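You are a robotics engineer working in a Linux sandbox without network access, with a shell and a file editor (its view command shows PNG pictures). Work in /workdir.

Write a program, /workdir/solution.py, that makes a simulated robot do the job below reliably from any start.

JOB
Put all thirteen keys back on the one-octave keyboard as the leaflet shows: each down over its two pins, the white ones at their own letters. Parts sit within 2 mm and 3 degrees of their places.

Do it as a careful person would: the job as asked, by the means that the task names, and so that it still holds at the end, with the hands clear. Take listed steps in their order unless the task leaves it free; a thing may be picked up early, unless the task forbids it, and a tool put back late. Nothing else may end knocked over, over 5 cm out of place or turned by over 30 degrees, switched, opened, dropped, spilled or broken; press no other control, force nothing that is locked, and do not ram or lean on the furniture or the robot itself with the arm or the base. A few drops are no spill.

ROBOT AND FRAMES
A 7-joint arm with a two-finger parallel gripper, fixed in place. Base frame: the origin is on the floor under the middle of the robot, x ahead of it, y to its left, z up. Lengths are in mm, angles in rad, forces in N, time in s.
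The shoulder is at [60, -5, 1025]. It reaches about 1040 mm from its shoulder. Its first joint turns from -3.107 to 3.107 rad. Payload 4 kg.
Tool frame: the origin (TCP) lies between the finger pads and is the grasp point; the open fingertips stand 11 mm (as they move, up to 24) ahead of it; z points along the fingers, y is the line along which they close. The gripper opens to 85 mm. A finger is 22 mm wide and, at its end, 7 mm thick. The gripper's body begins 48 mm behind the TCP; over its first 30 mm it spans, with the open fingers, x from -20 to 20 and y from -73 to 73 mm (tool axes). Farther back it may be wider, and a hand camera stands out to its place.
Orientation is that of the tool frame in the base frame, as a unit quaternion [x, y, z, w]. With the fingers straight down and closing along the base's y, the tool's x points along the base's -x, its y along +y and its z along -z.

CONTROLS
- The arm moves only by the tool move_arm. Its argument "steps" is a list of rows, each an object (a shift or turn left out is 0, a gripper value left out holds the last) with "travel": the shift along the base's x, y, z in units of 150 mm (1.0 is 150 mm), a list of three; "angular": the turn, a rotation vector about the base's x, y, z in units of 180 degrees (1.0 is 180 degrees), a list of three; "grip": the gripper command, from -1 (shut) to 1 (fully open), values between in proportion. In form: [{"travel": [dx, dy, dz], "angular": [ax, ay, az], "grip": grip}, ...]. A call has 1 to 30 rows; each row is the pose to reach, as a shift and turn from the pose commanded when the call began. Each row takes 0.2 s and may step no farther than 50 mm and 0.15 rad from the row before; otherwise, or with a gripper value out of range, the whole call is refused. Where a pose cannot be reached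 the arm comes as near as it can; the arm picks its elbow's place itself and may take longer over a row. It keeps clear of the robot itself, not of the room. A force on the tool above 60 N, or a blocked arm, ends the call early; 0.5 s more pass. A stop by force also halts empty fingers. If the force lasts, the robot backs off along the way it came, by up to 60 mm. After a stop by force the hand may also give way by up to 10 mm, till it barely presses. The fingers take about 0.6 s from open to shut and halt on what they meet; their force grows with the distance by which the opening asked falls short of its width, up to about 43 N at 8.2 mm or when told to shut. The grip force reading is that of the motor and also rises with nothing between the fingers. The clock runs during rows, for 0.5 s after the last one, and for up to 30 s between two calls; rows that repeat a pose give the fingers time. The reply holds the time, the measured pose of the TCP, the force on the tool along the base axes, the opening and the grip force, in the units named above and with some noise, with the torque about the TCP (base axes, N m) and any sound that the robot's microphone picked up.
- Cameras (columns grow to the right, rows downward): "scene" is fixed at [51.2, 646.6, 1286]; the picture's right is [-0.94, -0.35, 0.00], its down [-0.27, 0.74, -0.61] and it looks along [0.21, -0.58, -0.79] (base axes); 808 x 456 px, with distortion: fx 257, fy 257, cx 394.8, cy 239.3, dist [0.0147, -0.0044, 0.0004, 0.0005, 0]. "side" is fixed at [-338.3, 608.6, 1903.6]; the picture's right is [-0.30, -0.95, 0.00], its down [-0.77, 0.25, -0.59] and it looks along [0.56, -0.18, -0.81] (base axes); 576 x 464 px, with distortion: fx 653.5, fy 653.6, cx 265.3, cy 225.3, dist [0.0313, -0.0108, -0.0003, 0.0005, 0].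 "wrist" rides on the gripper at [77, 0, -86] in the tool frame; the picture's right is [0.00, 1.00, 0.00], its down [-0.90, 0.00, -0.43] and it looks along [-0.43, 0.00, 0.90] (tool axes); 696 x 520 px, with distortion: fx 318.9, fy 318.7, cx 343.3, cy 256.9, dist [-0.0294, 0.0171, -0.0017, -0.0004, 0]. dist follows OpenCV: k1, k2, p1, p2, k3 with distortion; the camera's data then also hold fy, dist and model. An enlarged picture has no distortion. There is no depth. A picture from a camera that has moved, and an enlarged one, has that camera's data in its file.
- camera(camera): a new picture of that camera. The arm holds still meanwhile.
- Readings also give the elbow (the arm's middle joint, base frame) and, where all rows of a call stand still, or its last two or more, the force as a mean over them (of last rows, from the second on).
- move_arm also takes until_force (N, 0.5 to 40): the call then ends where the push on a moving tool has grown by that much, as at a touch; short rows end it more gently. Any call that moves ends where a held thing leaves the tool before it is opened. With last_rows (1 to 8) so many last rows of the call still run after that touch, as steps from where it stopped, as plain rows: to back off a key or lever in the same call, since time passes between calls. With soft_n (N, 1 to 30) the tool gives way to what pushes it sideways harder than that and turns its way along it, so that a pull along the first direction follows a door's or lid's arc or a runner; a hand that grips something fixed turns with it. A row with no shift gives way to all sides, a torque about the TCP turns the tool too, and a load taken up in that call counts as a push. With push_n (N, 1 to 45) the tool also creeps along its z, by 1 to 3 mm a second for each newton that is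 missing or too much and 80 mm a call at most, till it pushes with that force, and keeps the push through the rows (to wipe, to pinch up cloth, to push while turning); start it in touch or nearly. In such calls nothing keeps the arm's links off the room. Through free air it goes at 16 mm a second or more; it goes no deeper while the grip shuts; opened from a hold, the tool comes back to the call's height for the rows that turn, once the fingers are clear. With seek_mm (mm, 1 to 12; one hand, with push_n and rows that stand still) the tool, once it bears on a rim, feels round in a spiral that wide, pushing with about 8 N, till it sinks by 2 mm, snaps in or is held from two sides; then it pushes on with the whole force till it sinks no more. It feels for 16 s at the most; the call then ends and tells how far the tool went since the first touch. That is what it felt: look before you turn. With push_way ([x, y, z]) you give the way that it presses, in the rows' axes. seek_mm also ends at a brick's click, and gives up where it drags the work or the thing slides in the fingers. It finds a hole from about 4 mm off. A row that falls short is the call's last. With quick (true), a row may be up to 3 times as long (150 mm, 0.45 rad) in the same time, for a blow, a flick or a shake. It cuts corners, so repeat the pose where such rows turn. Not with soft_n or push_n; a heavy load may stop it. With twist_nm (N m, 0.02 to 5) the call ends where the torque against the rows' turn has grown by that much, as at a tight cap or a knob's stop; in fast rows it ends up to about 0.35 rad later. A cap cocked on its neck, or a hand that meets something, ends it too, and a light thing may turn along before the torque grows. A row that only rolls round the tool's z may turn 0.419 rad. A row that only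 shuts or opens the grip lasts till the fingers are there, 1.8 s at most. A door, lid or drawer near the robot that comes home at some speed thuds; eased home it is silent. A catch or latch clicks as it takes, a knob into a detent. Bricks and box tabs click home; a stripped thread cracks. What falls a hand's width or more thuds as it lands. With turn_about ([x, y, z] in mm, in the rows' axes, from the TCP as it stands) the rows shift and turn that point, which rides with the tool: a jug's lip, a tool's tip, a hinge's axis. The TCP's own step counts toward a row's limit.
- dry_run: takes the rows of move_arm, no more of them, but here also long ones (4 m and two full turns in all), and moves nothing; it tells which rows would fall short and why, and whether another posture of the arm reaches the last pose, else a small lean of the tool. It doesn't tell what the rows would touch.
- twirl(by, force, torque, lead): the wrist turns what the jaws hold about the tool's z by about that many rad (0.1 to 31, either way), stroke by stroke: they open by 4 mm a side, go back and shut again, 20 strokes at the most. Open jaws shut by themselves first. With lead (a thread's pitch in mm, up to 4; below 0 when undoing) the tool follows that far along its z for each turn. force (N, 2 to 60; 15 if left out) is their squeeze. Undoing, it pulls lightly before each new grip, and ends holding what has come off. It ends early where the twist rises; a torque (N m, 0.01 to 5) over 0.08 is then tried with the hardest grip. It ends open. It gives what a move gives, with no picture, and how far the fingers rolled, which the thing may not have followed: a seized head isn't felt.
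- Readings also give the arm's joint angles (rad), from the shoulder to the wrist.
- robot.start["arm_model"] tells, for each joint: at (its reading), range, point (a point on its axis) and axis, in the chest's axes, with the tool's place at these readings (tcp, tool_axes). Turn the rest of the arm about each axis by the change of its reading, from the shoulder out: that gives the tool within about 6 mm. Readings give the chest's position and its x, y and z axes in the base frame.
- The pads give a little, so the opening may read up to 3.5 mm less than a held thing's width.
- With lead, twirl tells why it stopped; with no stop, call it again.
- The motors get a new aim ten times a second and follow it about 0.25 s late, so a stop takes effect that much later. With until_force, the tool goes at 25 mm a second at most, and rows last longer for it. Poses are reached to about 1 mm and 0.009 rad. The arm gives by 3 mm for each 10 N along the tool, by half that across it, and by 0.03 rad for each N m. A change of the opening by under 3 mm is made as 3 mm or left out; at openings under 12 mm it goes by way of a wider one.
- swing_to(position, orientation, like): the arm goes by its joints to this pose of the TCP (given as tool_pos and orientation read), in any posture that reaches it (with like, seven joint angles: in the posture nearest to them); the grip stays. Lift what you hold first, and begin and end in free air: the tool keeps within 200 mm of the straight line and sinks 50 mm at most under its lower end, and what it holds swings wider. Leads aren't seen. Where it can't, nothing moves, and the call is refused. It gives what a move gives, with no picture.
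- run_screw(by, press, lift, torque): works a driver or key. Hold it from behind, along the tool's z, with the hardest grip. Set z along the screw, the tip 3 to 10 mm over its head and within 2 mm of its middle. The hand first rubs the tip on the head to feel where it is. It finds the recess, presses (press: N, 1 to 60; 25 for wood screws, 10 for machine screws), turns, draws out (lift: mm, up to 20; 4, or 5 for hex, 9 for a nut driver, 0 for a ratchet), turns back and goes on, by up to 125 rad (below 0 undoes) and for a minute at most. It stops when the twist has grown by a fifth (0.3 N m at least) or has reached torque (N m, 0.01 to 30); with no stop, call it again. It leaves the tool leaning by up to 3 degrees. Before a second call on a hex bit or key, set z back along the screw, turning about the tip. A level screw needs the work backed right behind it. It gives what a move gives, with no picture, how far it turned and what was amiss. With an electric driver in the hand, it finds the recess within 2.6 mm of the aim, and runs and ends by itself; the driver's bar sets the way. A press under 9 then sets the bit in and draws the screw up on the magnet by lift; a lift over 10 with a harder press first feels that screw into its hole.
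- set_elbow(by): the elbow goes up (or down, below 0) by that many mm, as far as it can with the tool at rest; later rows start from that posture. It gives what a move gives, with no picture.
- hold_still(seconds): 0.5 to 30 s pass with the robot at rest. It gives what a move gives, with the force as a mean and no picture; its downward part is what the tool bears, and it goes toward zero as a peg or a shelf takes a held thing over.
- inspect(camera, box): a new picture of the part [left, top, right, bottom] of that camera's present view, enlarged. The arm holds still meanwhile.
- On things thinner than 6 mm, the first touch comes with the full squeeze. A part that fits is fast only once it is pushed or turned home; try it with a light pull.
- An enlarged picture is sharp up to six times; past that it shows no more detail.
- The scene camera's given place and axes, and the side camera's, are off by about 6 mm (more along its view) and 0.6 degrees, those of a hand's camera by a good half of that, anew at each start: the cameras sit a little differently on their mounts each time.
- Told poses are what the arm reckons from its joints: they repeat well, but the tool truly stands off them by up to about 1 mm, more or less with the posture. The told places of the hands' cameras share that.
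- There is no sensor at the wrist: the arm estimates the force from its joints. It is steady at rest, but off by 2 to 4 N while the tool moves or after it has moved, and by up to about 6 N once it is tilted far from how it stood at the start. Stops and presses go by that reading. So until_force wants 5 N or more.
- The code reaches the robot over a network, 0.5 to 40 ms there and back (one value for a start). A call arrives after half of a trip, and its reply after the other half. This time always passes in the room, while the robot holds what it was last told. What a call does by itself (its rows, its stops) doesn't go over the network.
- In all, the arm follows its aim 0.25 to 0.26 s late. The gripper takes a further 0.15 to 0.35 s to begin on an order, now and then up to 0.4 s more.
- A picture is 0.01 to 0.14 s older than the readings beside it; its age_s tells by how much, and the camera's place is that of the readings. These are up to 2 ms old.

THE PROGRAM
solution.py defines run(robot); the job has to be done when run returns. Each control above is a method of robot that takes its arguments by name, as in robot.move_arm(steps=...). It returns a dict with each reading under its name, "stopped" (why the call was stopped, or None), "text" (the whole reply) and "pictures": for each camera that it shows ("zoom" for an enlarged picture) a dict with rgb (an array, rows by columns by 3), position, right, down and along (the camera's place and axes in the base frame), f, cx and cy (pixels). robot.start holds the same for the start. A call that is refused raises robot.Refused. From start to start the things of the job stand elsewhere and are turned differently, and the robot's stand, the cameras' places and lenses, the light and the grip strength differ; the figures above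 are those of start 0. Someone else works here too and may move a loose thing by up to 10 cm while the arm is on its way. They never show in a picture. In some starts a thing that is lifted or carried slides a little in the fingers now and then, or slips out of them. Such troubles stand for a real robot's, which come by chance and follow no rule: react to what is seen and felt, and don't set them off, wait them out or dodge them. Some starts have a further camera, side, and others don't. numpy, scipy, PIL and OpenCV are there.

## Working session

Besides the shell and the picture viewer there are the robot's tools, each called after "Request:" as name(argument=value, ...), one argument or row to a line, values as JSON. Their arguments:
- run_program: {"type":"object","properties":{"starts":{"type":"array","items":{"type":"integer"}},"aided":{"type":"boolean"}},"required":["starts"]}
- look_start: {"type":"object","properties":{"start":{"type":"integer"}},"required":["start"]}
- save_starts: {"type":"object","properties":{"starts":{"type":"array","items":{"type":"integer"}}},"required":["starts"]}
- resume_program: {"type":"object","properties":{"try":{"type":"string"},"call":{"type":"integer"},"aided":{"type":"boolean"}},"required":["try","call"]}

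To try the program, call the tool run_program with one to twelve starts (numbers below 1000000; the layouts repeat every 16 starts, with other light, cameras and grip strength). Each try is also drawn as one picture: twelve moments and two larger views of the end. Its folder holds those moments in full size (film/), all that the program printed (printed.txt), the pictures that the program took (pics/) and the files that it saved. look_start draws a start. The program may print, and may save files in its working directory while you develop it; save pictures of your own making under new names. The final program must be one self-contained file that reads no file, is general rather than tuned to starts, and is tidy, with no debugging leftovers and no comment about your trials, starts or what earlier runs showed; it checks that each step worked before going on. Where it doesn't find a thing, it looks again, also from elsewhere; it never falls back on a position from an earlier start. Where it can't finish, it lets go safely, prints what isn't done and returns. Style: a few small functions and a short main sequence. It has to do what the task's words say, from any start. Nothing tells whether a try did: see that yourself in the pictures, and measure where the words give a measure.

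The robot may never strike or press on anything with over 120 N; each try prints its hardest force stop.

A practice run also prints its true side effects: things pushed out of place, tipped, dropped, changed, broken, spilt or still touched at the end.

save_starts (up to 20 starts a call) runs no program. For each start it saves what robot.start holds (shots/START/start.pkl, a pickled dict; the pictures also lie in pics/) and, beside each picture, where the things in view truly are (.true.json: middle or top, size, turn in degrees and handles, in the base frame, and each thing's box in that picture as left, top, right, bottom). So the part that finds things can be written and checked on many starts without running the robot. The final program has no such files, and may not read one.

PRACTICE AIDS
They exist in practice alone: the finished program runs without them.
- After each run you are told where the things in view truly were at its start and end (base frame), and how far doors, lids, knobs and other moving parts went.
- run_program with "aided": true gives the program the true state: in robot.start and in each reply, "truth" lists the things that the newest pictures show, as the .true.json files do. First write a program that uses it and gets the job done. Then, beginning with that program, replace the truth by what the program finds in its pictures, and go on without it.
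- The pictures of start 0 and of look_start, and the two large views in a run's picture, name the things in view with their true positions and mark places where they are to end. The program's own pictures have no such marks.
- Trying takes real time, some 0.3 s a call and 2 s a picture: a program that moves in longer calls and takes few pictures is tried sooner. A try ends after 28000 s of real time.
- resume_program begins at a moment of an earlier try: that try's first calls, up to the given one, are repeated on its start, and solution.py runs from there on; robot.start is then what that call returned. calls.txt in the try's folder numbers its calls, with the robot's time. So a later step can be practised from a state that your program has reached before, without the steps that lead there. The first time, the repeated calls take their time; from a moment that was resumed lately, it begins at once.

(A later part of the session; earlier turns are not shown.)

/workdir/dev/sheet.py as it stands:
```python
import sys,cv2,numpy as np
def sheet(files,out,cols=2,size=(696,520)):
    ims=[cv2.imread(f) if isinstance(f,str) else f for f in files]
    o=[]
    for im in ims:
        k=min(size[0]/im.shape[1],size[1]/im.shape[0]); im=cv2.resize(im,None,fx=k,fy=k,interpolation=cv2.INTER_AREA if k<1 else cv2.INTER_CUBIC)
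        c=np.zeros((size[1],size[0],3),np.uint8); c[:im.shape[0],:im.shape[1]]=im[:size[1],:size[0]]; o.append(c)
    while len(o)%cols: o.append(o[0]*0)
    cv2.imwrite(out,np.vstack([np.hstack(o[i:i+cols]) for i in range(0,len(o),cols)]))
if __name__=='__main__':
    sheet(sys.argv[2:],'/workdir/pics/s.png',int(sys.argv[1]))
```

View /workdir/pics/s.png

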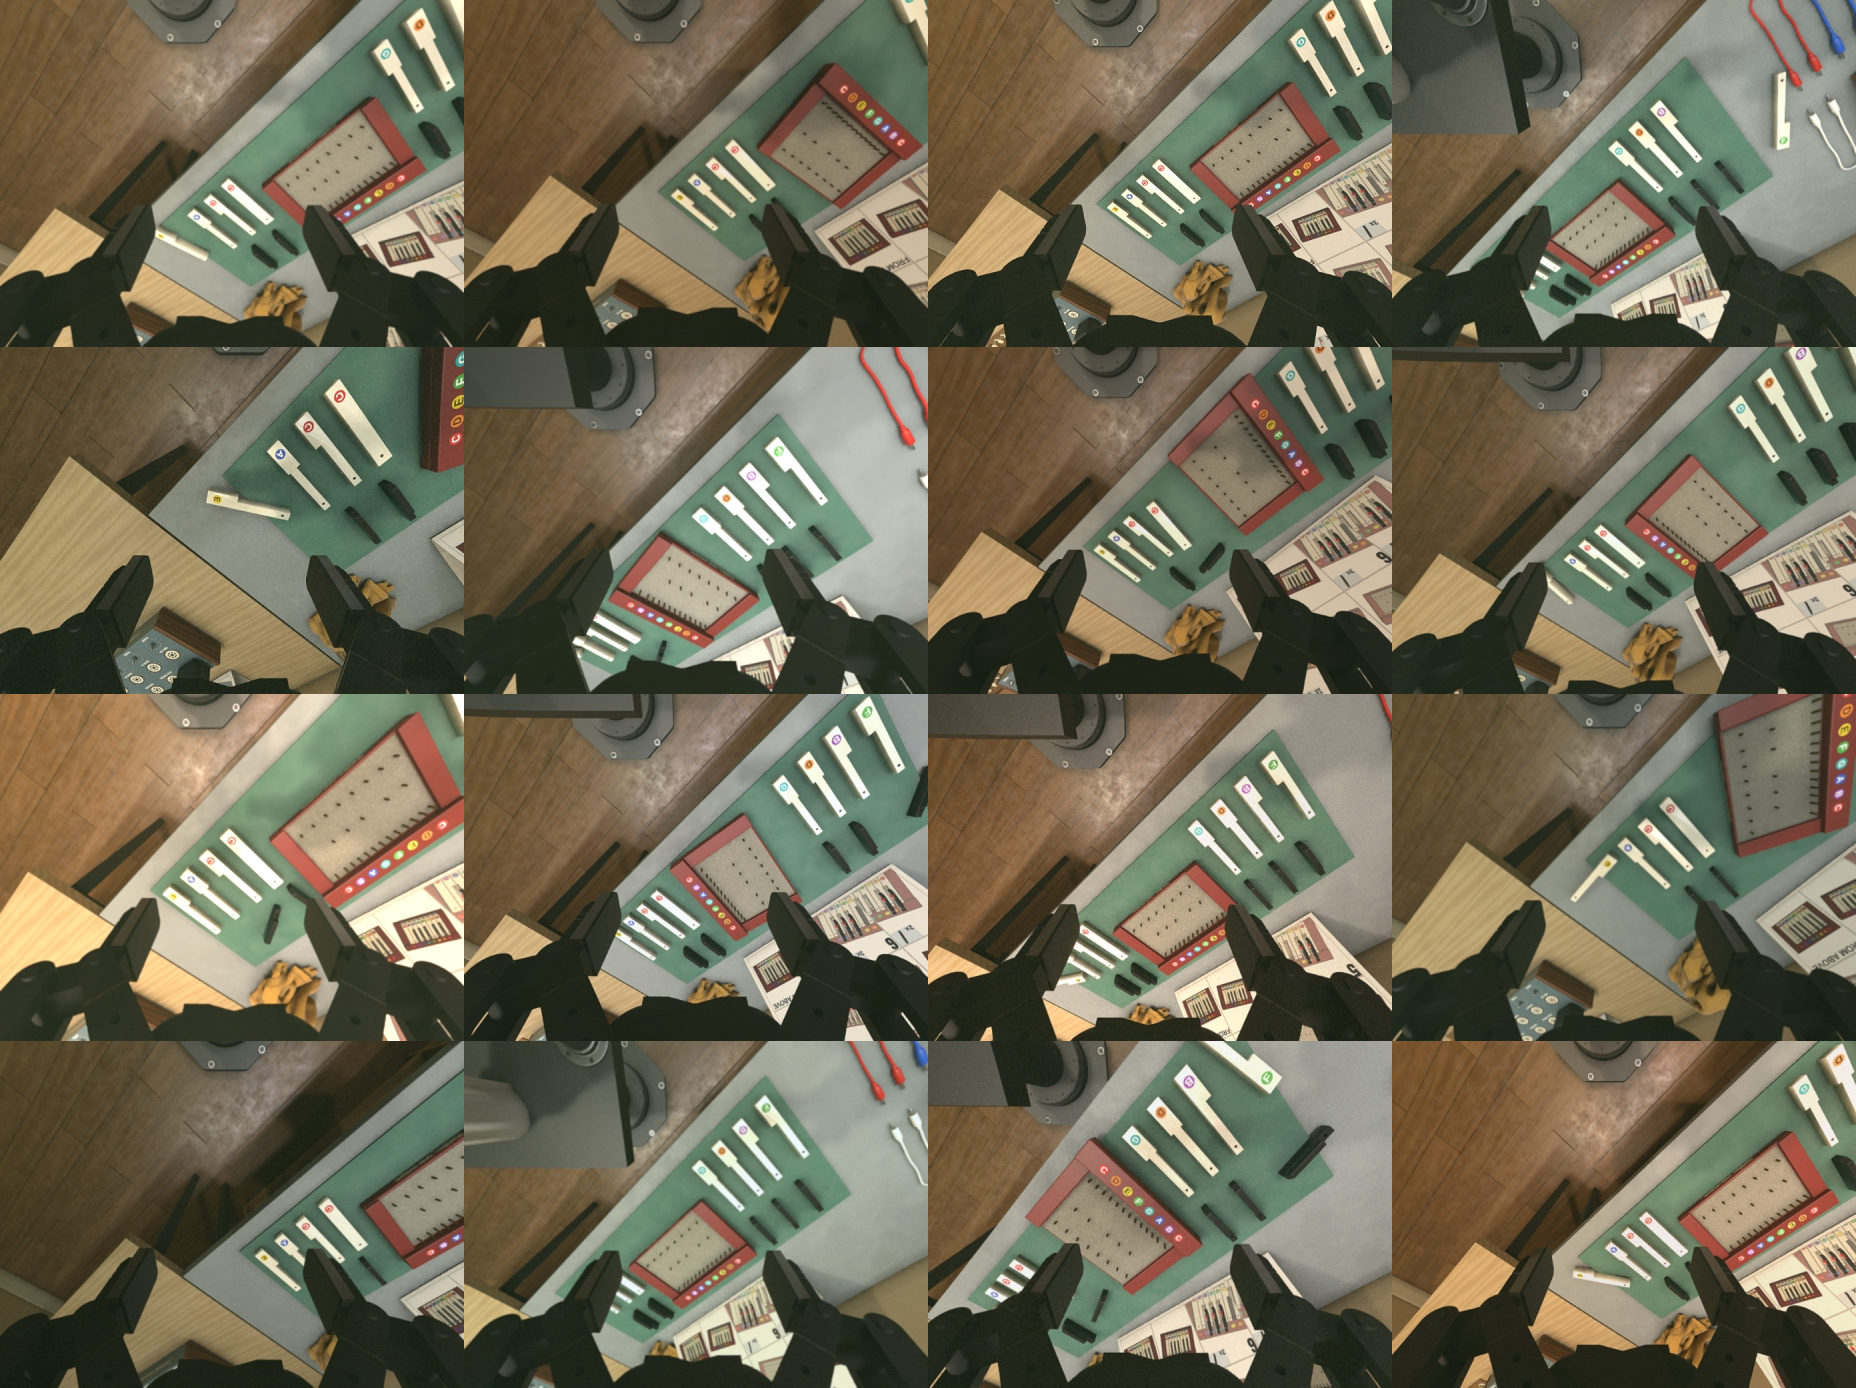

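```bash
cd /workdir && cat > dev/base.py <<'E'
import numpy as np, cv2, pickle
from scipy.spatial.transform import Rotation as Rot
np.set_printoptions(precision=2,suppress=True,linewidth=200)

def down(yaw,lean=0):
    """tool pointing down; camera side (tool x) points along yaw"""
    c,s=np.cos(yaw),np.sin(yaw)
    return np.array([[c,s,0],[s,-c,0],[0,0,-1.]])@Rot.from_rotvec([0,lean,0]).as_matrix()
def wrap(a): return (a+np.pi)%(2*np.pi)-np.pi
class Arm:
    def __init__(s,robot):
        s.r=robot; s.last=robot.start; s.log=[]
    @property
    def p(s): return np.array(s.last['tool_pos'],float)
    @property
    def R(s): return Rot.from_quat(s.last['orientation']).as_matrix()
    def go(s,p,R=None,grip=None,step=45,hold=0,**kw):
        R0=s.R; p0=s.p
        R=R0 if R is None else R
        p=np.array(p,float); d=p-p0
        az=lambda q: np.arctan2(q[1],q[0]-60)
        dy=wrap(np.arctan2(R[1,1],R[0,1])-np.arctan2(R0[1,1],R0[0,1]))
        j=s.last['joint angles'][6]+dy-wrap(az(p)-az(p0))
        if abs(j)>3.25: dy-=2*np.pi*np.sign(j)
        rest=(Rot.from_rotvec([0,0,-dy])*Rot.from_matrix(R@R0.T)).as_rotvec()
        n=max(1,int(np.ceil(max(np.linalg.norm(d)/step,(abs(dy)+np.linalg.norm(rest))/0.14))))
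        path=[(d*k/n,Rot.from_rotvec([0,0,dy*k/n])*Rot.from_rotvec(rest*k/n)) for k in list(range(n+1))+[n]*hold]
        for i in range(0,len(path)-1,20):
            b,B=path[i]
            rows=[dict(travel=list((q-b)/150),angular=list((Q*B.inv()).as_rotvec()/np.pi)) for q,Q in path[i+1:i+21]]
            if grip is not None:
                for r in rows: r['grip']=grip/42.5-1
            s.last=s.r.move_arm(steps=rows,**kw)
            if s.last['stopped']: break
        return s.last
    def say(s,tag=''):
        l=s.last; print(tag,l['clock'],l['tool_pos'],l['orientation'],'F',l['ft_force'],l['moment'],'w',l['gripper_width'],l['finger_force'],l['joint angles'],l['stopped'])
    def shot(s,tag,box=(0,0,696,520),cam='wrist'):
        r=s.r.inspect(camera=cam,box=[int(b) for b in box]); z=r['pictures']['zoom']
        s.log.append(dict(z,tag=tag,tool_p=s.p,tool_R=s.R,width=s.last['gripper_width'],truth=r.get('truth'),joints=s.last['joint angles']))
    def aim(s,pt,dist,yaw,lean,up=0.2):
        R=down(yaw,lean); a=0.444-up
        s.go(np.array(pt)-R@(np.array([77,0,-85])+dist*np.array([-np.sin(a),0,np.cos(a)])),R,hold=1); s.say()
    def save(s): pickle.dump(s.log,open('log.pkl','wb'))
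E
cat dev/base.py > solution.py; cat >> solution.py <<'E'

def zb(k,cy=192): return (348-348/k,max(0,cy-260/k),348+348/k,max(0,cy-260/k)+520/k)
def run(robot):
    a=Arm(robot)
    c=np.array([495,453,764.]); Y=np.radians(45)
    a.go([400,330,1000])
    for yaw,lean,d in ((2.4,.244,260),(1.57,.244,280),(.8,0,260),(0,.244,260),(0,-.3,260),(-.8,0.244,260),(-1.57,.0,280),(-2.4,.1,260)):
        a.aim(c,d,Y+yaw,lean); a.shot('ch',zb(1.6))
    for yaw,lean,d in ((-1.57,-.6,260),(0,-.5,260)):
        a.aim(c,d,Y+yaw,lean,0); a.shot('ch',zb(2,256)); a.shot('ch',zb(4,256))
    for tag,p in (('wr',[611,220,760]),('wl',[280,550,760])):
        for yaw,lean in ((0,.244),(1.57,-.2),(-1.57,-.2)):
            a.aim(p,230,Y+yaw,lean); a.shot(tag,zb(1.8))
    for yaw,lean in ((0,.244),(1.57,-.6),(2.4,-.4),(-1.57,-.4)):
        a.aim([718,322,760],200,Y+yaw,lean,0.1); a.shot('b',zb(3.5,224))
    a.go([556,274,880],down(Y),grip=40)
    a.go([556,274,781],down(Y),hold=1); a.say('at'); a.shot('pre')
    a.go(a.p,grip=0); a.say('grip'); a.shot('grip')
    a.go([556,274,900],down(Y),hold=1); a.say('up'); a.shot('held')
    a.go([500,-100,1050],down(0))
    sc=robot.start['pictures']['scene']
    p=np.array([520,-330,1150.]); z=sc['position']-p; z/=np.linalg.norm(z); y=np.cross(z,[0,0,1]); y/=np.linalg.norm(y)
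    a.last=robot.swing_to(position=list(p),orientation=list(Rot.from_matrix(np.c_[np.cross(y,z),y,z]).as_quat())); a.say()
    q=p+35*z-sc['position']; u=sc['cx']+sc['f']*(q@sc['right'])/(q@sc['along']); v=sc['cy']+sc['f']*(q@sc['down'])/(q@sc['along'])
    print(u,v); a.save()
    a.shot('under',(u-60,v-60,u+60,v+60),'scene')
    a.save()
E
```

```text
(no output)
```

Request:
run_program(
  starts=[2],
  aided=true,
)

```text
start 2: the program crashed; ended at 75 s after 55 calls; force stops 0; side effects: key white8 is still touched; picture: runs/004_start2/film.png
truly, at the start (base frame, mm): keyboard chassis middle [495.0, 453.0, 764.0], turned -45.0 degrees; white key middle [593.0, 238.0, 755.0], turned -45.0 degrees; white key middle [280.0, 550.0, 755.0], turned -45.0 degrees; white key middle [666.0, 164.0, 755.0], turned -45.0 degrees; white key middle [181.0, 718.0, 752.0], turned 23.0 degrees; white key middle [317.0, 513.0, 755.0], turned -45.0 degrees; white key middle [629.0, 201.0, 755.0], turned -45.0 degrees; white key middle [243.0, 587.0, 755.0], turned -45.0 degrees; white key middle [556.0, 274.0, 755.0], turned -45.0 degrees; black key middle [337.0, 704.0, 761.0], turned -45.0 degrees; black key middle [379.0, 662.0, 761.0], turned -45.0 degrees; black key middle [421.0, 619.0, 761.0], turned -45.0 degrees; black key middle [672.0, 368.0, 761.0], turned -45.0 degrees; black key middle [718.0, 322.0, 761.0], turned -45.0 degrees; work mat middle [482.0, 440.0, 743.0], turned -45.0 degrees
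truly, at the end (base frame, mm): keyboard chassis middle [495.0, 453.0, 764.0], turned -45.0 degrees; white key middle [593.0, 238.0, 755.0], turned -45.0 degrees; white key middle [280.0, 550.0, 755.0], turned -45.0 degrees; white key middle [666.0, 164.0, 755.0], turned -45.0 degrees; white key middle [181.0, 718.0, 752.0], turned 23.0 degrees; white key middle [317.0, 513.0, 755.0], turned -45.0 degrees; white key middle [629.0, 201.0, 755.0], turned -45.0 degrees; white key middle [243.0, 587.0, 755.0], turned -45.0 degrees; white key middle [501.0, -98.0, 1024.0], turned -90.0 degrees; black key middle [337.0, 704.0, 761.0], turned -45.0 degrees; black key middle [379.0, 662.0, 761.0], turned -45.0 degrees; black key middle [421.0, 619.0, 761.0], turned -45.0 degrees; black key middle [672.0, 368.0, 761.0], turned -45.0 degrees; black key middle [718.0, 322.0, 761.0], turned -45.0 degrees
6] [0.11, 0.0, -0.21] w 85.2 0.0 [0.457, 0.887, 0.431, 1.012, -0.497, 1.435, -0.841] None
 41.6 [241.9, 512.6, 888.9] [0.917, 0.38, 0.111, -0.044] F [0.4, 2.0, -0.9] [-0.15, -0.09, 0.02] w 85.2 0.0 [1.412, 0.572, 0.178, 1.649, 0.026, 0.717, -0.506] None
 45.3 [275.4, 554.1, 899.1] [0.381, 0.919, -0.039, 0.09] F [-0.8, 0.6, -0.2] [0.06, -0.06, -0.02] w 85.2 0.0 [1.204, 0.883, -0.197, 0.995, 0.323, 1.391, 0.941] None
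 51.2 [285.2, 544.9, 900.3] [0.92, -0.38, -0.094, -0.037] F [-2.0, 2.5, -0.9] [-0.3, -0.18, -0.18] w 85.2 0.0 [1.239, 0.75, 0.316, 1.271, -0.456, 1.145, -1.604] None
 54.9 [693.7, 297.2, 857.3] [0.916, 0.381, 0.114, -0.049] F [-0.4, 0.1, 1.0] [0.02, 0.05, 0.08] w 85.2 0.1 [0.377, 0.934, -0.042, 1.025, -0.077, 0.955, 0.429] None
 57.5 [687.4, 322.3, 854.1] [0.75, 0.659, -0.036, 0.034] F [-1.0, 0.6, 1.5] [-0.08, -0.12, 0.08] w 85.2 0.0 [0.51, 1.367, 0.03, 0.037, 0.056, 1.794, 0.949] None
 61.4 [685.9, 320.7, 859.2] [-0.021, 0.979, 0.008, 0.202] F [0.1, 1.6, -0.1] [0.07, 0.2, -0.06] w 85.2 0.0 [0.48, 0.873, -0.152, 1.218, 0.464, 0.744, 2.332] None
 64.9 [701.2, 312.4, 858.4] [0.534, 0.821, -0.106, 0.17] F [-0.3, 1.5, 1.1] [-0.14, 0.2, 0.11] w 85.2 0.0 [0.621, 1.396, 0.15, 0.026, 0.257, 1.778, 1.443] None
at 69.3 [556.1, 274.3, 780.0] [0.924, 0.382, 0.002, -0.001] F [-0.6, 1.6, -0.3] [-0.19, -0.01, 0.03] w 40.3 0.1 [0.555, 0.883, 0.096, 1.389, -0.099, 0.873, 0.354] None
grip 70.6 [556.0, 274.5, 780.2] [0.924, 0.382, -0.003, 0.0] F [-0.4, 0.8, -1.0] [-0.14, 0.04, 0.0] w 22.3 31.8 [0.557, 0.888, 0.099, 1.377, -0.098, 0.888, 0.353] None
up 72.0 [555.7, 273.3, 900.5] [0.923, 0.385, 0.002, -0.001] F [-1.4, 0.7, 0.6] [-0.03, -0.1, -0.04] w 22.3 32.0 [0.571, 0.723, 0.129, 1.278, -0.096, 1.143, 0.36] None
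Traceback (most recent call last):
  File "solution.py", line 67, in run
    a.last=robot.swing_to(position=list(p),orientation=list(Rot.from_matrix(np.c_[np.cross(y,z),y,z]).as_quat())); a.say()
           ~~~~~~~~~~~~~~^^^^^^^^^^^^^^^^^^^^^^^^^^^^^^^^^^^^^^^^^^^^^^^^^^^^^^^^^^^^^^^^^^^^^^^^^^^^^^^^^^^^^^^^
Refused: it found no way there; nothing moved
```

```bash
cd /workdir; ls runs/ runs/004*; cd runs/004*/pics;  python3 /workdir/dev/sheet.py 3 $(ls *zoom.png | sed -n '4p;9,12p;19,22p'); cp /workdir/pics/s.png /workdir/pics/s1.png; python3 /workdir/dev/sheet.py 2 $(ls *zoom.png | sed -n '23,26p')
```

```text
runs/:
002_start1
003_start3
004_start2

runs/004_start2:
calls.txt
film
film.png
pics
printed.txt
solution.py
```

View /workdir/pics/s1.png

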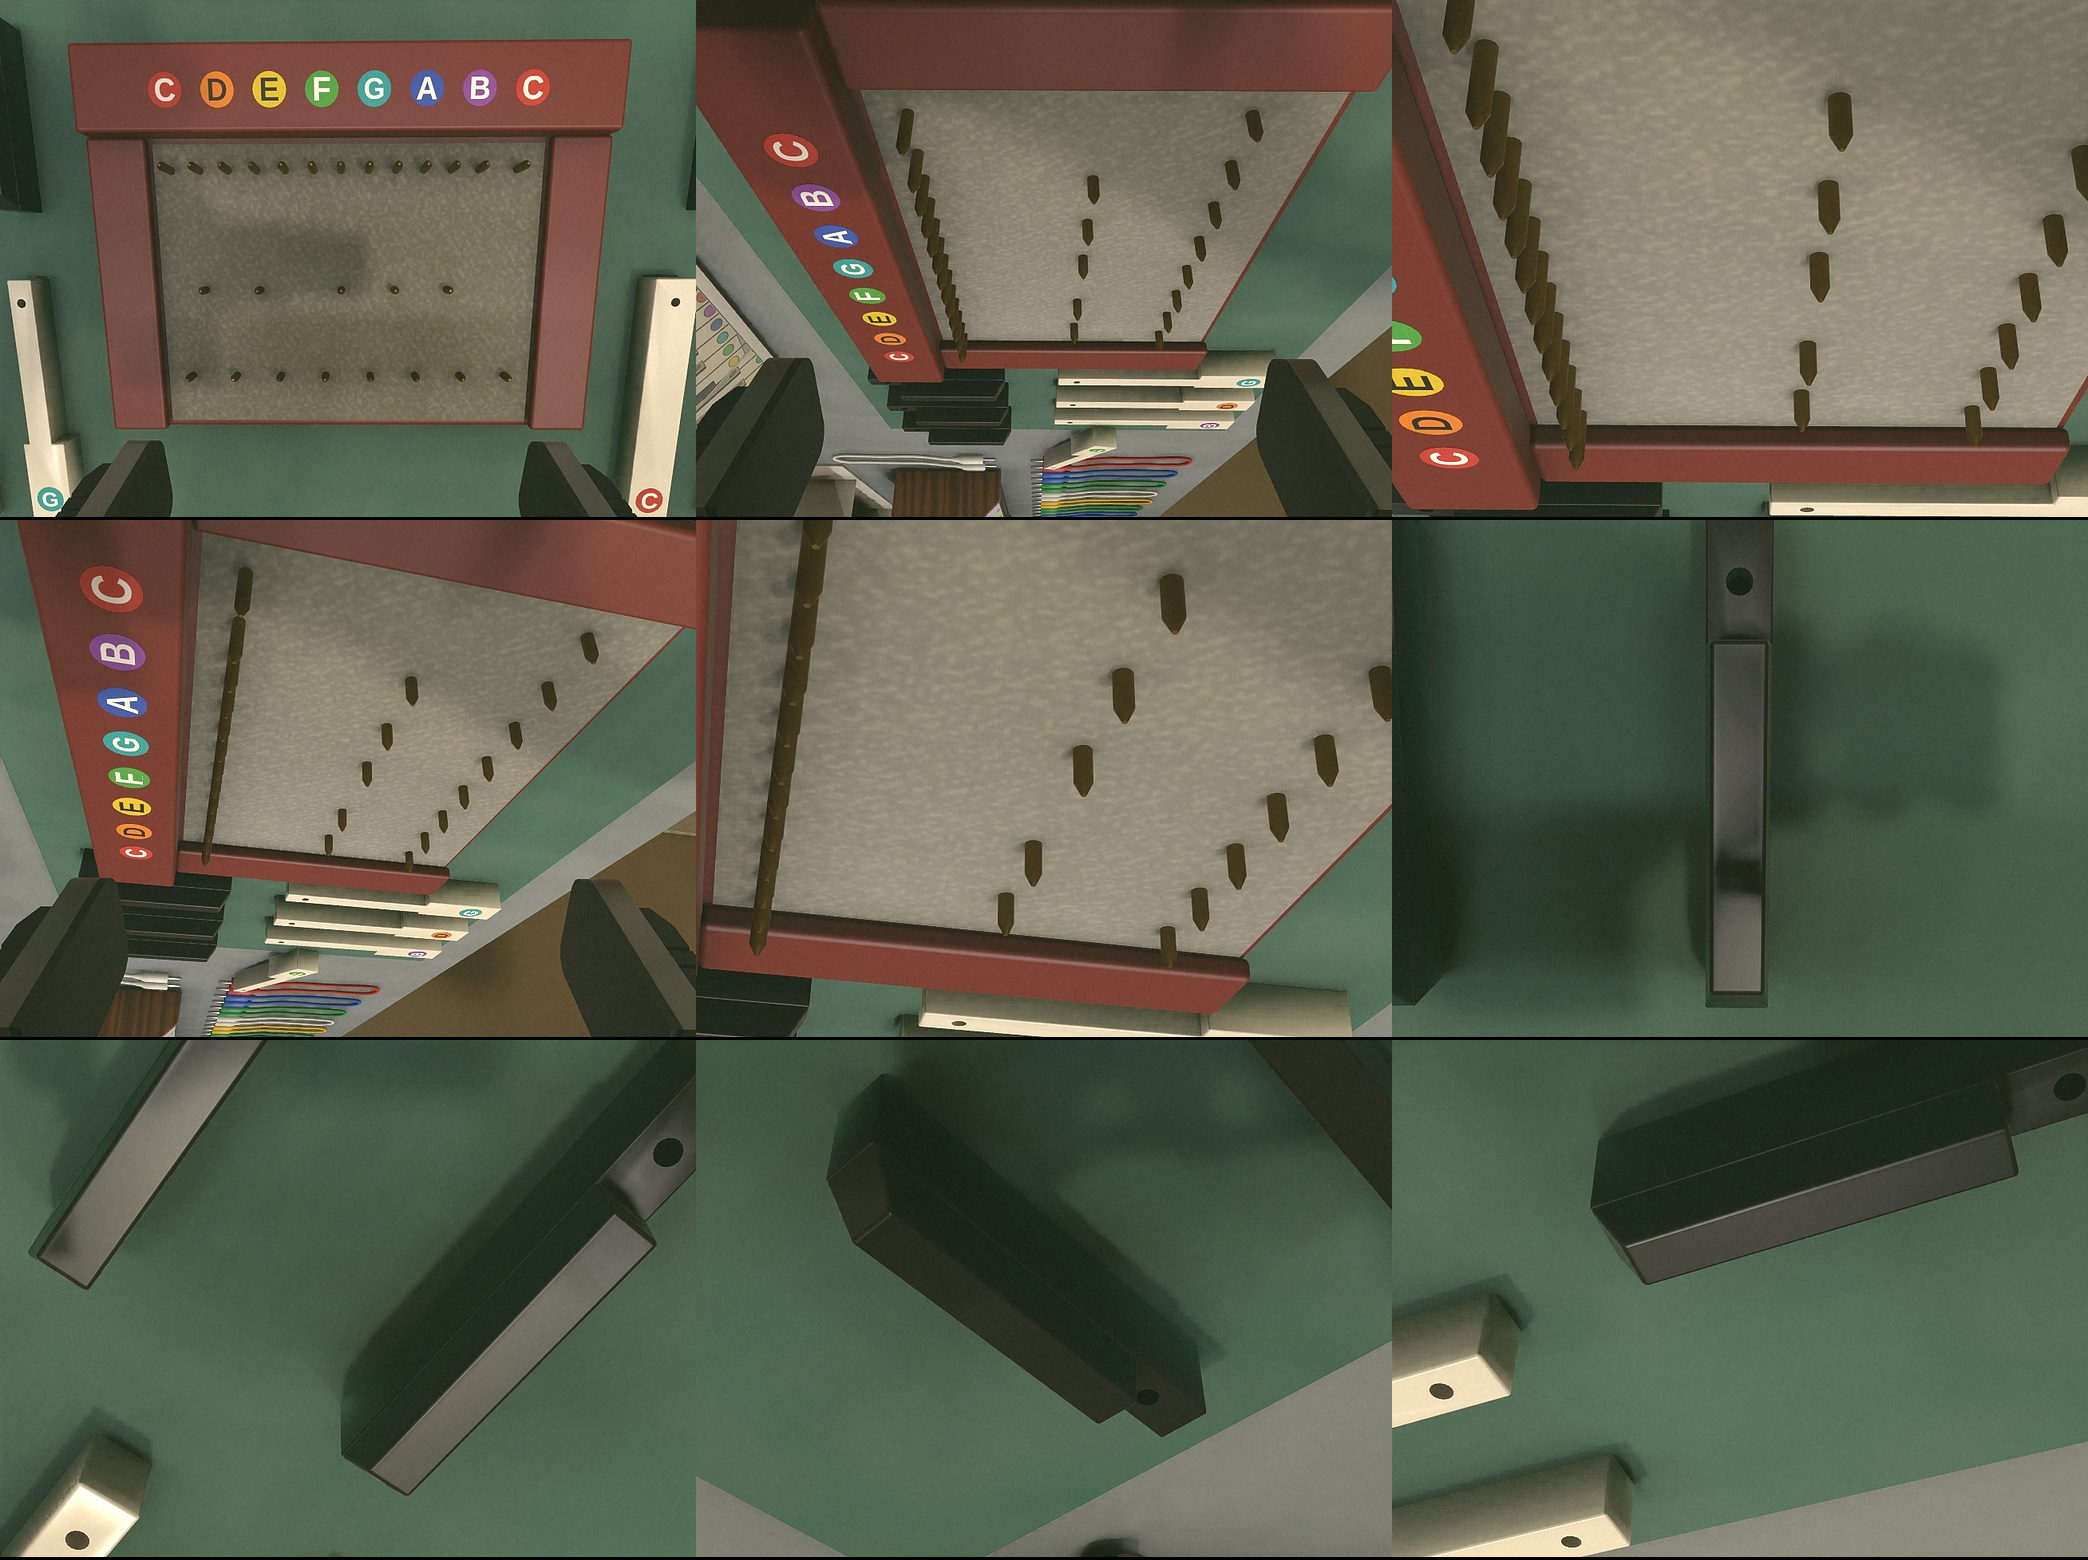

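View /workdir/pics/s.png

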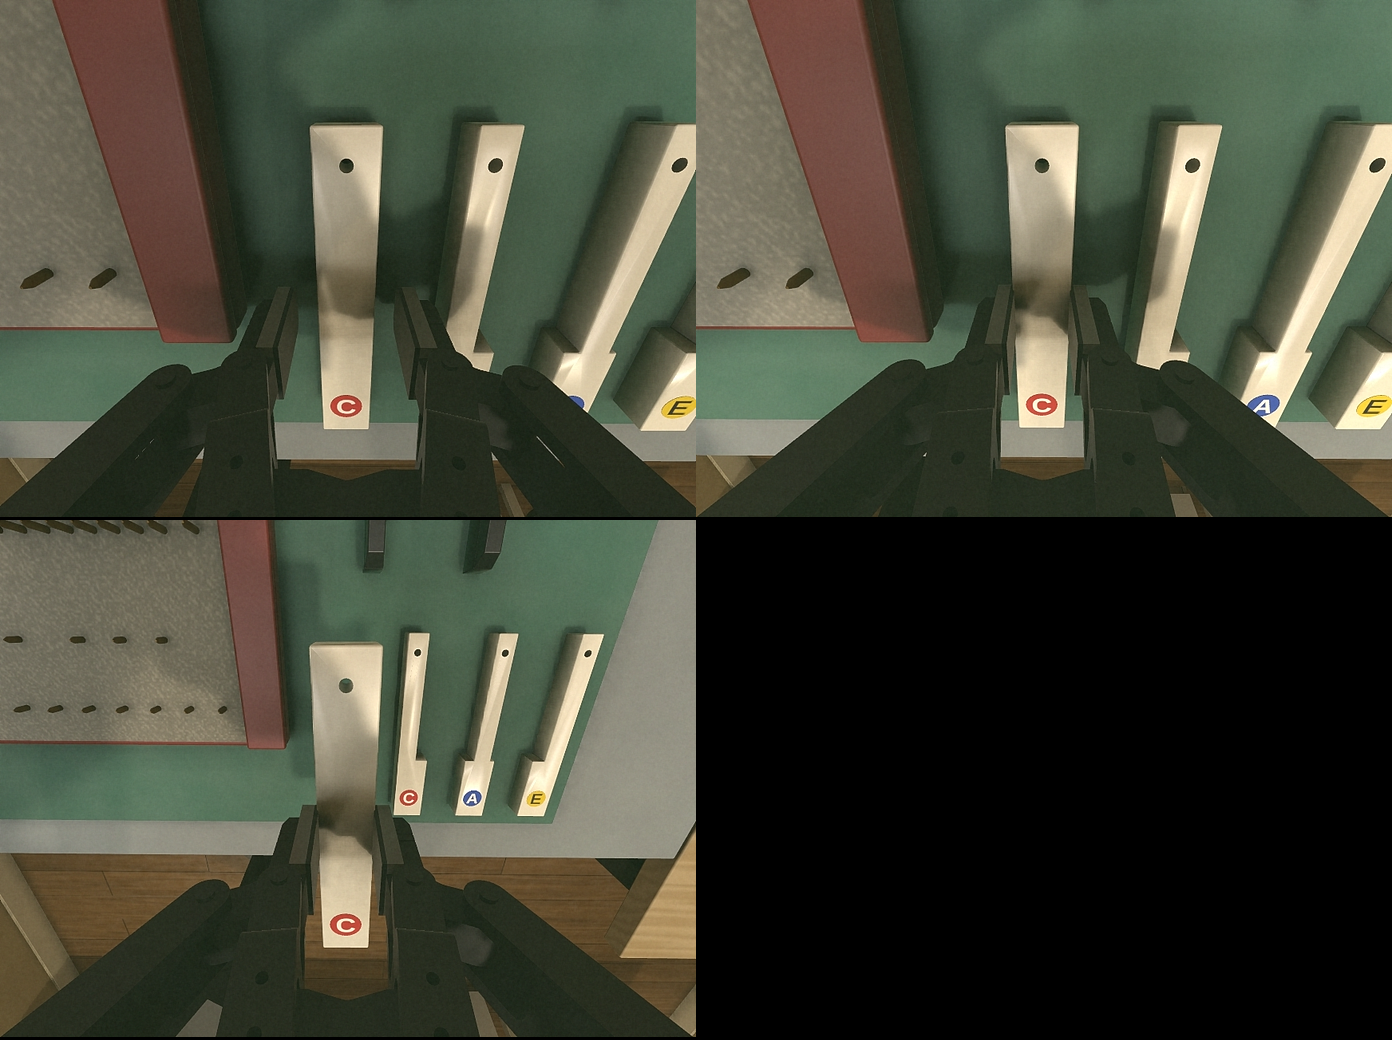

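```bash
cd /workdir; ls runs/004*/pics | grep png | tr '\n' ' '; head -14 runs/004*/printed.txt
```

```text
000_scene.png 000_side.png 000_wrist.png 003_zoom.png 006_zoom.png 008_zoom.png 010_zoom.png 013_zoom.png 015_zoom.png 018_zoom.png 020_zoom.png 023_zoom.png 024_zoom.png 026_zoom.png 027_zoom.png 030_zoom.png 032_zoom.png 036_zoom.png 039_zoom.png 041_zoom.png 045_zoom.png 048_zoom.png 050_zoom.png 053_zoom.png 056_zoom.png 060_zoom.png 062_zoom.png 064_zoom.png  3.7 [536.7, 444.6, 929.8] [-0.019, 0.994, -0.001, -0.11] F [-1.4, -0.8, 0.4] [0.12, -0.16, -0.15] w 85.2 0.1 [0.668, 1.25, -0.403, 0.105, 0.243, 1.963, 2.424] None
 5.9 [533.9, 414.2, 942.5] [0.38, 0.917, 0.049, -0.113] F [-1.7, 0.9, -0.3] [-0.03, -0.1, -0.06] w 85.2 0.1 [0.461, 0.923, -0.393, 0.82, 0.065, 1.454, 1.641] None
 8.2 [495.0, 439.3, 931.3] [0.701, 0.713, -0.001, -0.002] F [-2.2, 1.7, -1.3] [-0.02, -0.27, -0.1] w 85.2 0.0 [0.733, 0.84, -0.127, 0.948, 0.093, 1.36, 0.749] None
 10.5 [456.4, 415.0, 923.2] [0.918, 0.379, 0.111, -0.048] F [0.3, 1.8, -0.5] [-0.18, 0.32, -0.06] w 85.2 0.1 [0.852, 0.567, 0.072, 1.522, -0.054, 0.812, 0.019] None
 12.7 [507.2, 464.6, 926.4] [0.92, 0.38, -0.087, 0.036] F [-0.7, 0.3, -0.9] [0.11, 0.05, 0.06] w 85.2 0.1 [0.808, 1.213, 0.086, 0.166, -0.082, 1.951, -0.01] None
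 15.4 [440.9, 453.6, 923.1] [0.993, -0.006, 0.119, 0.002] F [-0.8, 2.9, -0.2] [-0.31, 0.04, -0.14] w 85.2 0.1 [1.159, 0.684, 0.335, 1.328, -0.021, 1.012, -0.913] None
 17.7 [488.9, 460.0, 950.7] [0.924, -0.382, 0.002, 0.001] F [-1.5, 0.3, -1.0] [-0.15, 0.09, 0.09] w 85.2 0.0 [0.972, 0.867, 0.407, 0.857, -0.302, 1.464, -1.45] None
 19.9 [496.2, 483.7, 928.5] [-0.691, 0.721, -0.035, -0.037] F [-0.7, 1.3, -0.4] [-0.18, 0.17, 0.08] w 85.2 0.0 [1.0, 1.051, 0.557, 0.565, -0.403, 1.667, -2.321] None
 22.8 [574.8, 373.0, 868.2] [0.883, -0.364, -0.273, -0.114] F [-0.1, -0.6, -0.3] [0.13, 0.06, -0.02] w 85.2 0.0 [0.412, 1.131, 0.143, 0.7, -0.663, 1.609, -1.042] None
 24.3 [573.4, 396.6, 869.7] [0.922, -0.259, -0.277, -0.078] F [-0.1, 0.5, -1.5] [0.08, 0.07, 0.0] w 85.2 0.0 [0.438, 1.41, 0.131, 0.042, -0.654, 1.988, -1.122] None
 28.3 [572.4, 181.6, 889.1] [0.917, 0.38, 0.112, -0.044] F [-1.4, 1.8, 0.6] [-0.11, 0.04, -0.25] w 85.2 0.1 [0.361, 0.567, 0.134, 1.655, -0.284, 0.731, 0.726] None
 32.0 [606.6, 225.1, 899.7] [0.379, 0.92, -0.039, 0.091] F [-0.1, 0.3, 1.6] [0.04, 0.01, -0.17] w 85.2 0.0 [0.433, 0.749, -0.105, 1.253, 0.293, 1.107, 1.726] None
 37.9 [614.8, 214.9, 900.4] [0.918, -0.383, -0.092, -0.039] F [-0.9, 0.3, 0.6] [0.11, 0.0, -0.21] w 85.2 0.0 [0.457, 0.887, 0.431, 1.012, -0.497, 1.435, -0.841] None
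 41.6 [241.9, 512.6, 888.9] [0.917, 0.38, 0.111, -0.044] F [0.4, 2.0, -0.9] [-0.15, -0.09, 0.02] w 85.2 0.0 [1.412, 0.572, 0.178, 1.649, 0.026, 0.717, -0.506] None
```

```bash
cd /workdir && cat > dev/geo0.py <<'E'
import json,cv2,numpy as np
from scipy.optimize import least_squares
from scipy.spatial.transform import Rotation as Rot
np.set_printoptions(precision=2,suppress=True,linewidth=200)
def cam(n,run='004_start2'):
    j=json.load(open(f'/workdir/runs/{run}/pics/{n:03d}_zoom.json')); j['R']=np.c_[j['right'],j['down'],j['along']]; j['p']=np.array(j['position']); return j
Rc=Rot.from_euler('z',-45,degrees=True).as_matrix(); c=np.array([495,453,746.])
def ray(j,u,v): 
    d=j['R']@[(u-j['cx'])/j['f'],(v-j['cy'])/j['f'],1]; return Rc.T@(j['p']-c),Rc.T@d/np.linalg.norm(d)
def onz(j,u,v,z): o,d=ray(j,u,v); return o+d*(z-o[2])/d[2]
def tri(*obs):
    A=0;b=0
    for j,u,v in obs:
        o,d=ray(j,u,v); M=np.eye(3)-np.outer(d,d); A=A+M; b=b+M@o
    return np.linalg.solve(A,b)
a=cam(10); b=cam(23); e=cam(26)
for p in [(68,44),(632,39),(77,130),(622,128),(164,90),(532,87)]: print(onz(a,*p,36))
print('C',tri((a,532,87),(b,791-696,151),(e,113,588-520)))
print('front pin tip 8',tri((a,508,378),(b,1258-696,141),(e,594,663-520)), 'base',tri((a,503,374),(b,1252-696,114),(e,587,636-520)))
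print('black pin tip 5',tri((a,450,290),(b,1094-696,203),(e,413,706-520)), 'base',tri((a,446,289),(b,1092-696,179),(e,411,680-520)))
print('rear pin tip 8',tri((a,528,163),(b,902-696,153),(e,242,615-520)), 'base',tri((a,516,168),(b,907-696,112),(e,245,572-520)))
print('cheek',tri((a,115,427),(b,1205-696,369),(e,446,892-520)),tri((a,166,427),(b,1207-696,349),(e,449,873-520)))
for p in [(115,427),(166,427),(531,428),(583,428),(87,140),(146,140)]: print(onz(a,*p,26))
for p in [(170,421),(525,421),(158,145)]: print(onz(a,*p,12))
print([onz(a,u,164,29)[0].round(1) for u in (159,190,221,251,281,311,340,370,400,428,457,488,528)])
print([onz(a,u,290,22)[0].round(1) for u in (203,258,341,395,450)])
k=cam(60)
for p in [(310,125),(383,125),(346,166),(324,429),(368,429),(346,406),(481,125),(522,125),(495,165)]: print(onz(k,*p,18))
k=cam(48)
for p,z in [((1707-1392,1006-520),18),((1767-1392,1006-520),18),((1739-1392,581-520),18),((1714-1392,992-520),30),((1763-1392,992-520),30),((1712-1392,642-520),30)]: print(onz(k,*p,z))
E
python3 dev/geo0.py
```

```text
[-120.29   91.15   36.  ]
[125.23  91.77  36.  ]
[-120.22   56.14   36.  ]
[124.84  55.8   36.  ]
[-79.69  72.49  36.  ]
[83.3  72.88 36.  ]
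C [84.23 71.15 31.81]
front pin tip 8 [ 84.61 -63.54  28.16] base [ 85.06 -63.51  18.08]
black pin tip 5 [ 52.76 -18.84  27.94] base [ 52.84 -18.79  17.67]
rear pin tip 8 [84.62 38.99 33.18] base [84.46 39.36 17.24]
cheek [-122.47  -97.1    20.15] [-96.52 -92.96  18.86]
[-121.22  -87.87   26.  ]
[-94.22 -87.93  26.  ]
[ 98.31 -88.91  26.  ]
[125.64 -88.97  26.  ]
[-120.93   54.07   26.  ]
[-93.08  53.94  26.  ]
[-96.93 -89.28  12.  ]
[100.17 -89.72  12.  ]
[-92.43  54.61  12.  ]
[np.float64(-86.7), np.float64(-72.2), np.float64(-57.6), np.float64(-43.5), np.float64(-29.4), np.float64(-15.3), np.float64(-1.7), np.float64(12.3), np.float64(26.4), np.float64(39.5), np.float64(53.1), np.float64(67.6), np.float64(86.3)]
[np.float64(-71.5), np.float64(-43.6), np.float64(-1.5), np.float64(25.8), np.float64(53.6)]
[159.13 -12.25  18.  ]
[180.92 -12.32  18.  ]
[169.89 -24.24  18.  ]
[ 159.33 -148.94   18.  ]
[ 180.7  -148.97   18.  ]
[ 170.   -132.89   18.  ]
[210.15 -12.41  18.  ]
[222.38 -12.45  18.  ]
[216.71 -24.06  18.  ]
[246.61  23.53  18.  ]
[257.63  23.57  18.  ]
[252.1   98.89  18.  ]
[248.04  29.73  30.  ]
[256.46  29.76  30.  ]
[247.68  88.41  30.  ]
```

```bash
cd /workdir && cat > dev/geo1.py <<'E'
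import json,cv2,numpy as np,sys,pickle
from scipy.optimize import least_squares
from scipy.spatial.transform import Rotation as Rot
from geo0 import cam,Rc,c
V={n:cam(n) for n in (3,6,8,10,13,15,18,20,23,26)}
# disc centroids automatically + manual points
obs=[]
a,b,e=10,23,26
man={'fpt':[(a,508,378),(b,1258-696,141),(e,594,663-520)],'fpb':[(a,503,374),(b,1252-696,114),(e,587,636-520)],
'bpt':[(a,450,290),(b,1094-696,203),(e,413,706-520)],'bpb':[(a,446,289),(b,1092-696,179),(e,411,680-520)],
'rpt':[(a,528,163),(b,902-696,153),(e,242,615-520)],'rpb':[(a,516,168),(b,907-696,112),(e,245,572-520)],
'ck1':[(a,115,427),(b,1205-696,369),(e,446,892-520)],'ck2':[(a,166,427),(b,1207-696,349),(e,449,873-520)]}
def proj(j,P,h):
    q=(P@Rc.T+c-j['p'])@j['R']; q=(q-h[:3])@Rot.from_rotvec(h[3:6]).as_matrix()
    return q[...,:2]/q[...,2:]*j['f']+[j['cx'],j['cy']]
for n,j in V.items():
    im=cv2.imread(f'/workdir/runs/004_start2/pics/{n:03d}_zoom.png').astype(float)
    red=(im[...,2]>1.45*im[...,1])&(im[...,2]>1.45*im[...,0])&(im[...,1]<1.35*im[...,0]+5)
    k,lab,st,ce=cv2.connectedComponentsWithStats(cv2.morphologyEx((~red).astype(np.uint8),cv2.MORPH_CLOSE,np.ones((3,3))))
    ce=ce[(st[:,4]>150)&(st[:,4]<3000)]
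    for i in range(1,7):
        u=proj(j,np.array([(i-3.5)*23.5,72,34]),np.zeros(6)); d=np.linalg.norm(ce-u,axis=1)
        if d.min()<16: obs.append((n,i,ce[d.argmin()]))
print(len(obs))
def res(x):
    h=x[:6]; r=[]
    for n,i,u in obs: r+=list(proj(V[n],x[6:9]+(i-3.5)*np.array([x[9],x[10],0]),h)-u)
    for k,(nm,o) in enumerate(man.items()):
        for n,u,v in o: r+=list(proj(V[n],x[11+3*k:14+3*k],h)-[u,v])
    return np.r_[r,(x[8]-36)*100]
x=np.r_[np.zeros(6),0,72,36,23.5,0,np.tile([0,0,20],len(man))]
s=least_squares(res,x,loss='soft_l1'); x=s.x; print(x[:3],np.degrees(x[3:6]),x[6:11],np.std(s.fun))
for k,nm in enumerate(man): print(nm,x[11+3*k:14+3*k])
E
cd dev; python3 geo1.py | tail -10
```

```text
53
[  1.18   4.5  -10.5 ] [-0.08 -0.57 -0.14] [ 0.47 73.89 36.   24.27 -0.06] 1.040542856426723
fpt [ 84.89 -66.92  31.79]
fpb [ 85.36 -66.64  21.27]
bpt [ 52.34 -19.91  32.12]
bpb [ 52.39 -19.75  21.39]
rpt [85.5  39.95 37.29]
rpb [85.25 40.44 20.58]
ck1 [-129.83 -100.7    24.46]
ck2 [-101.25  -95.38   23.71]
```

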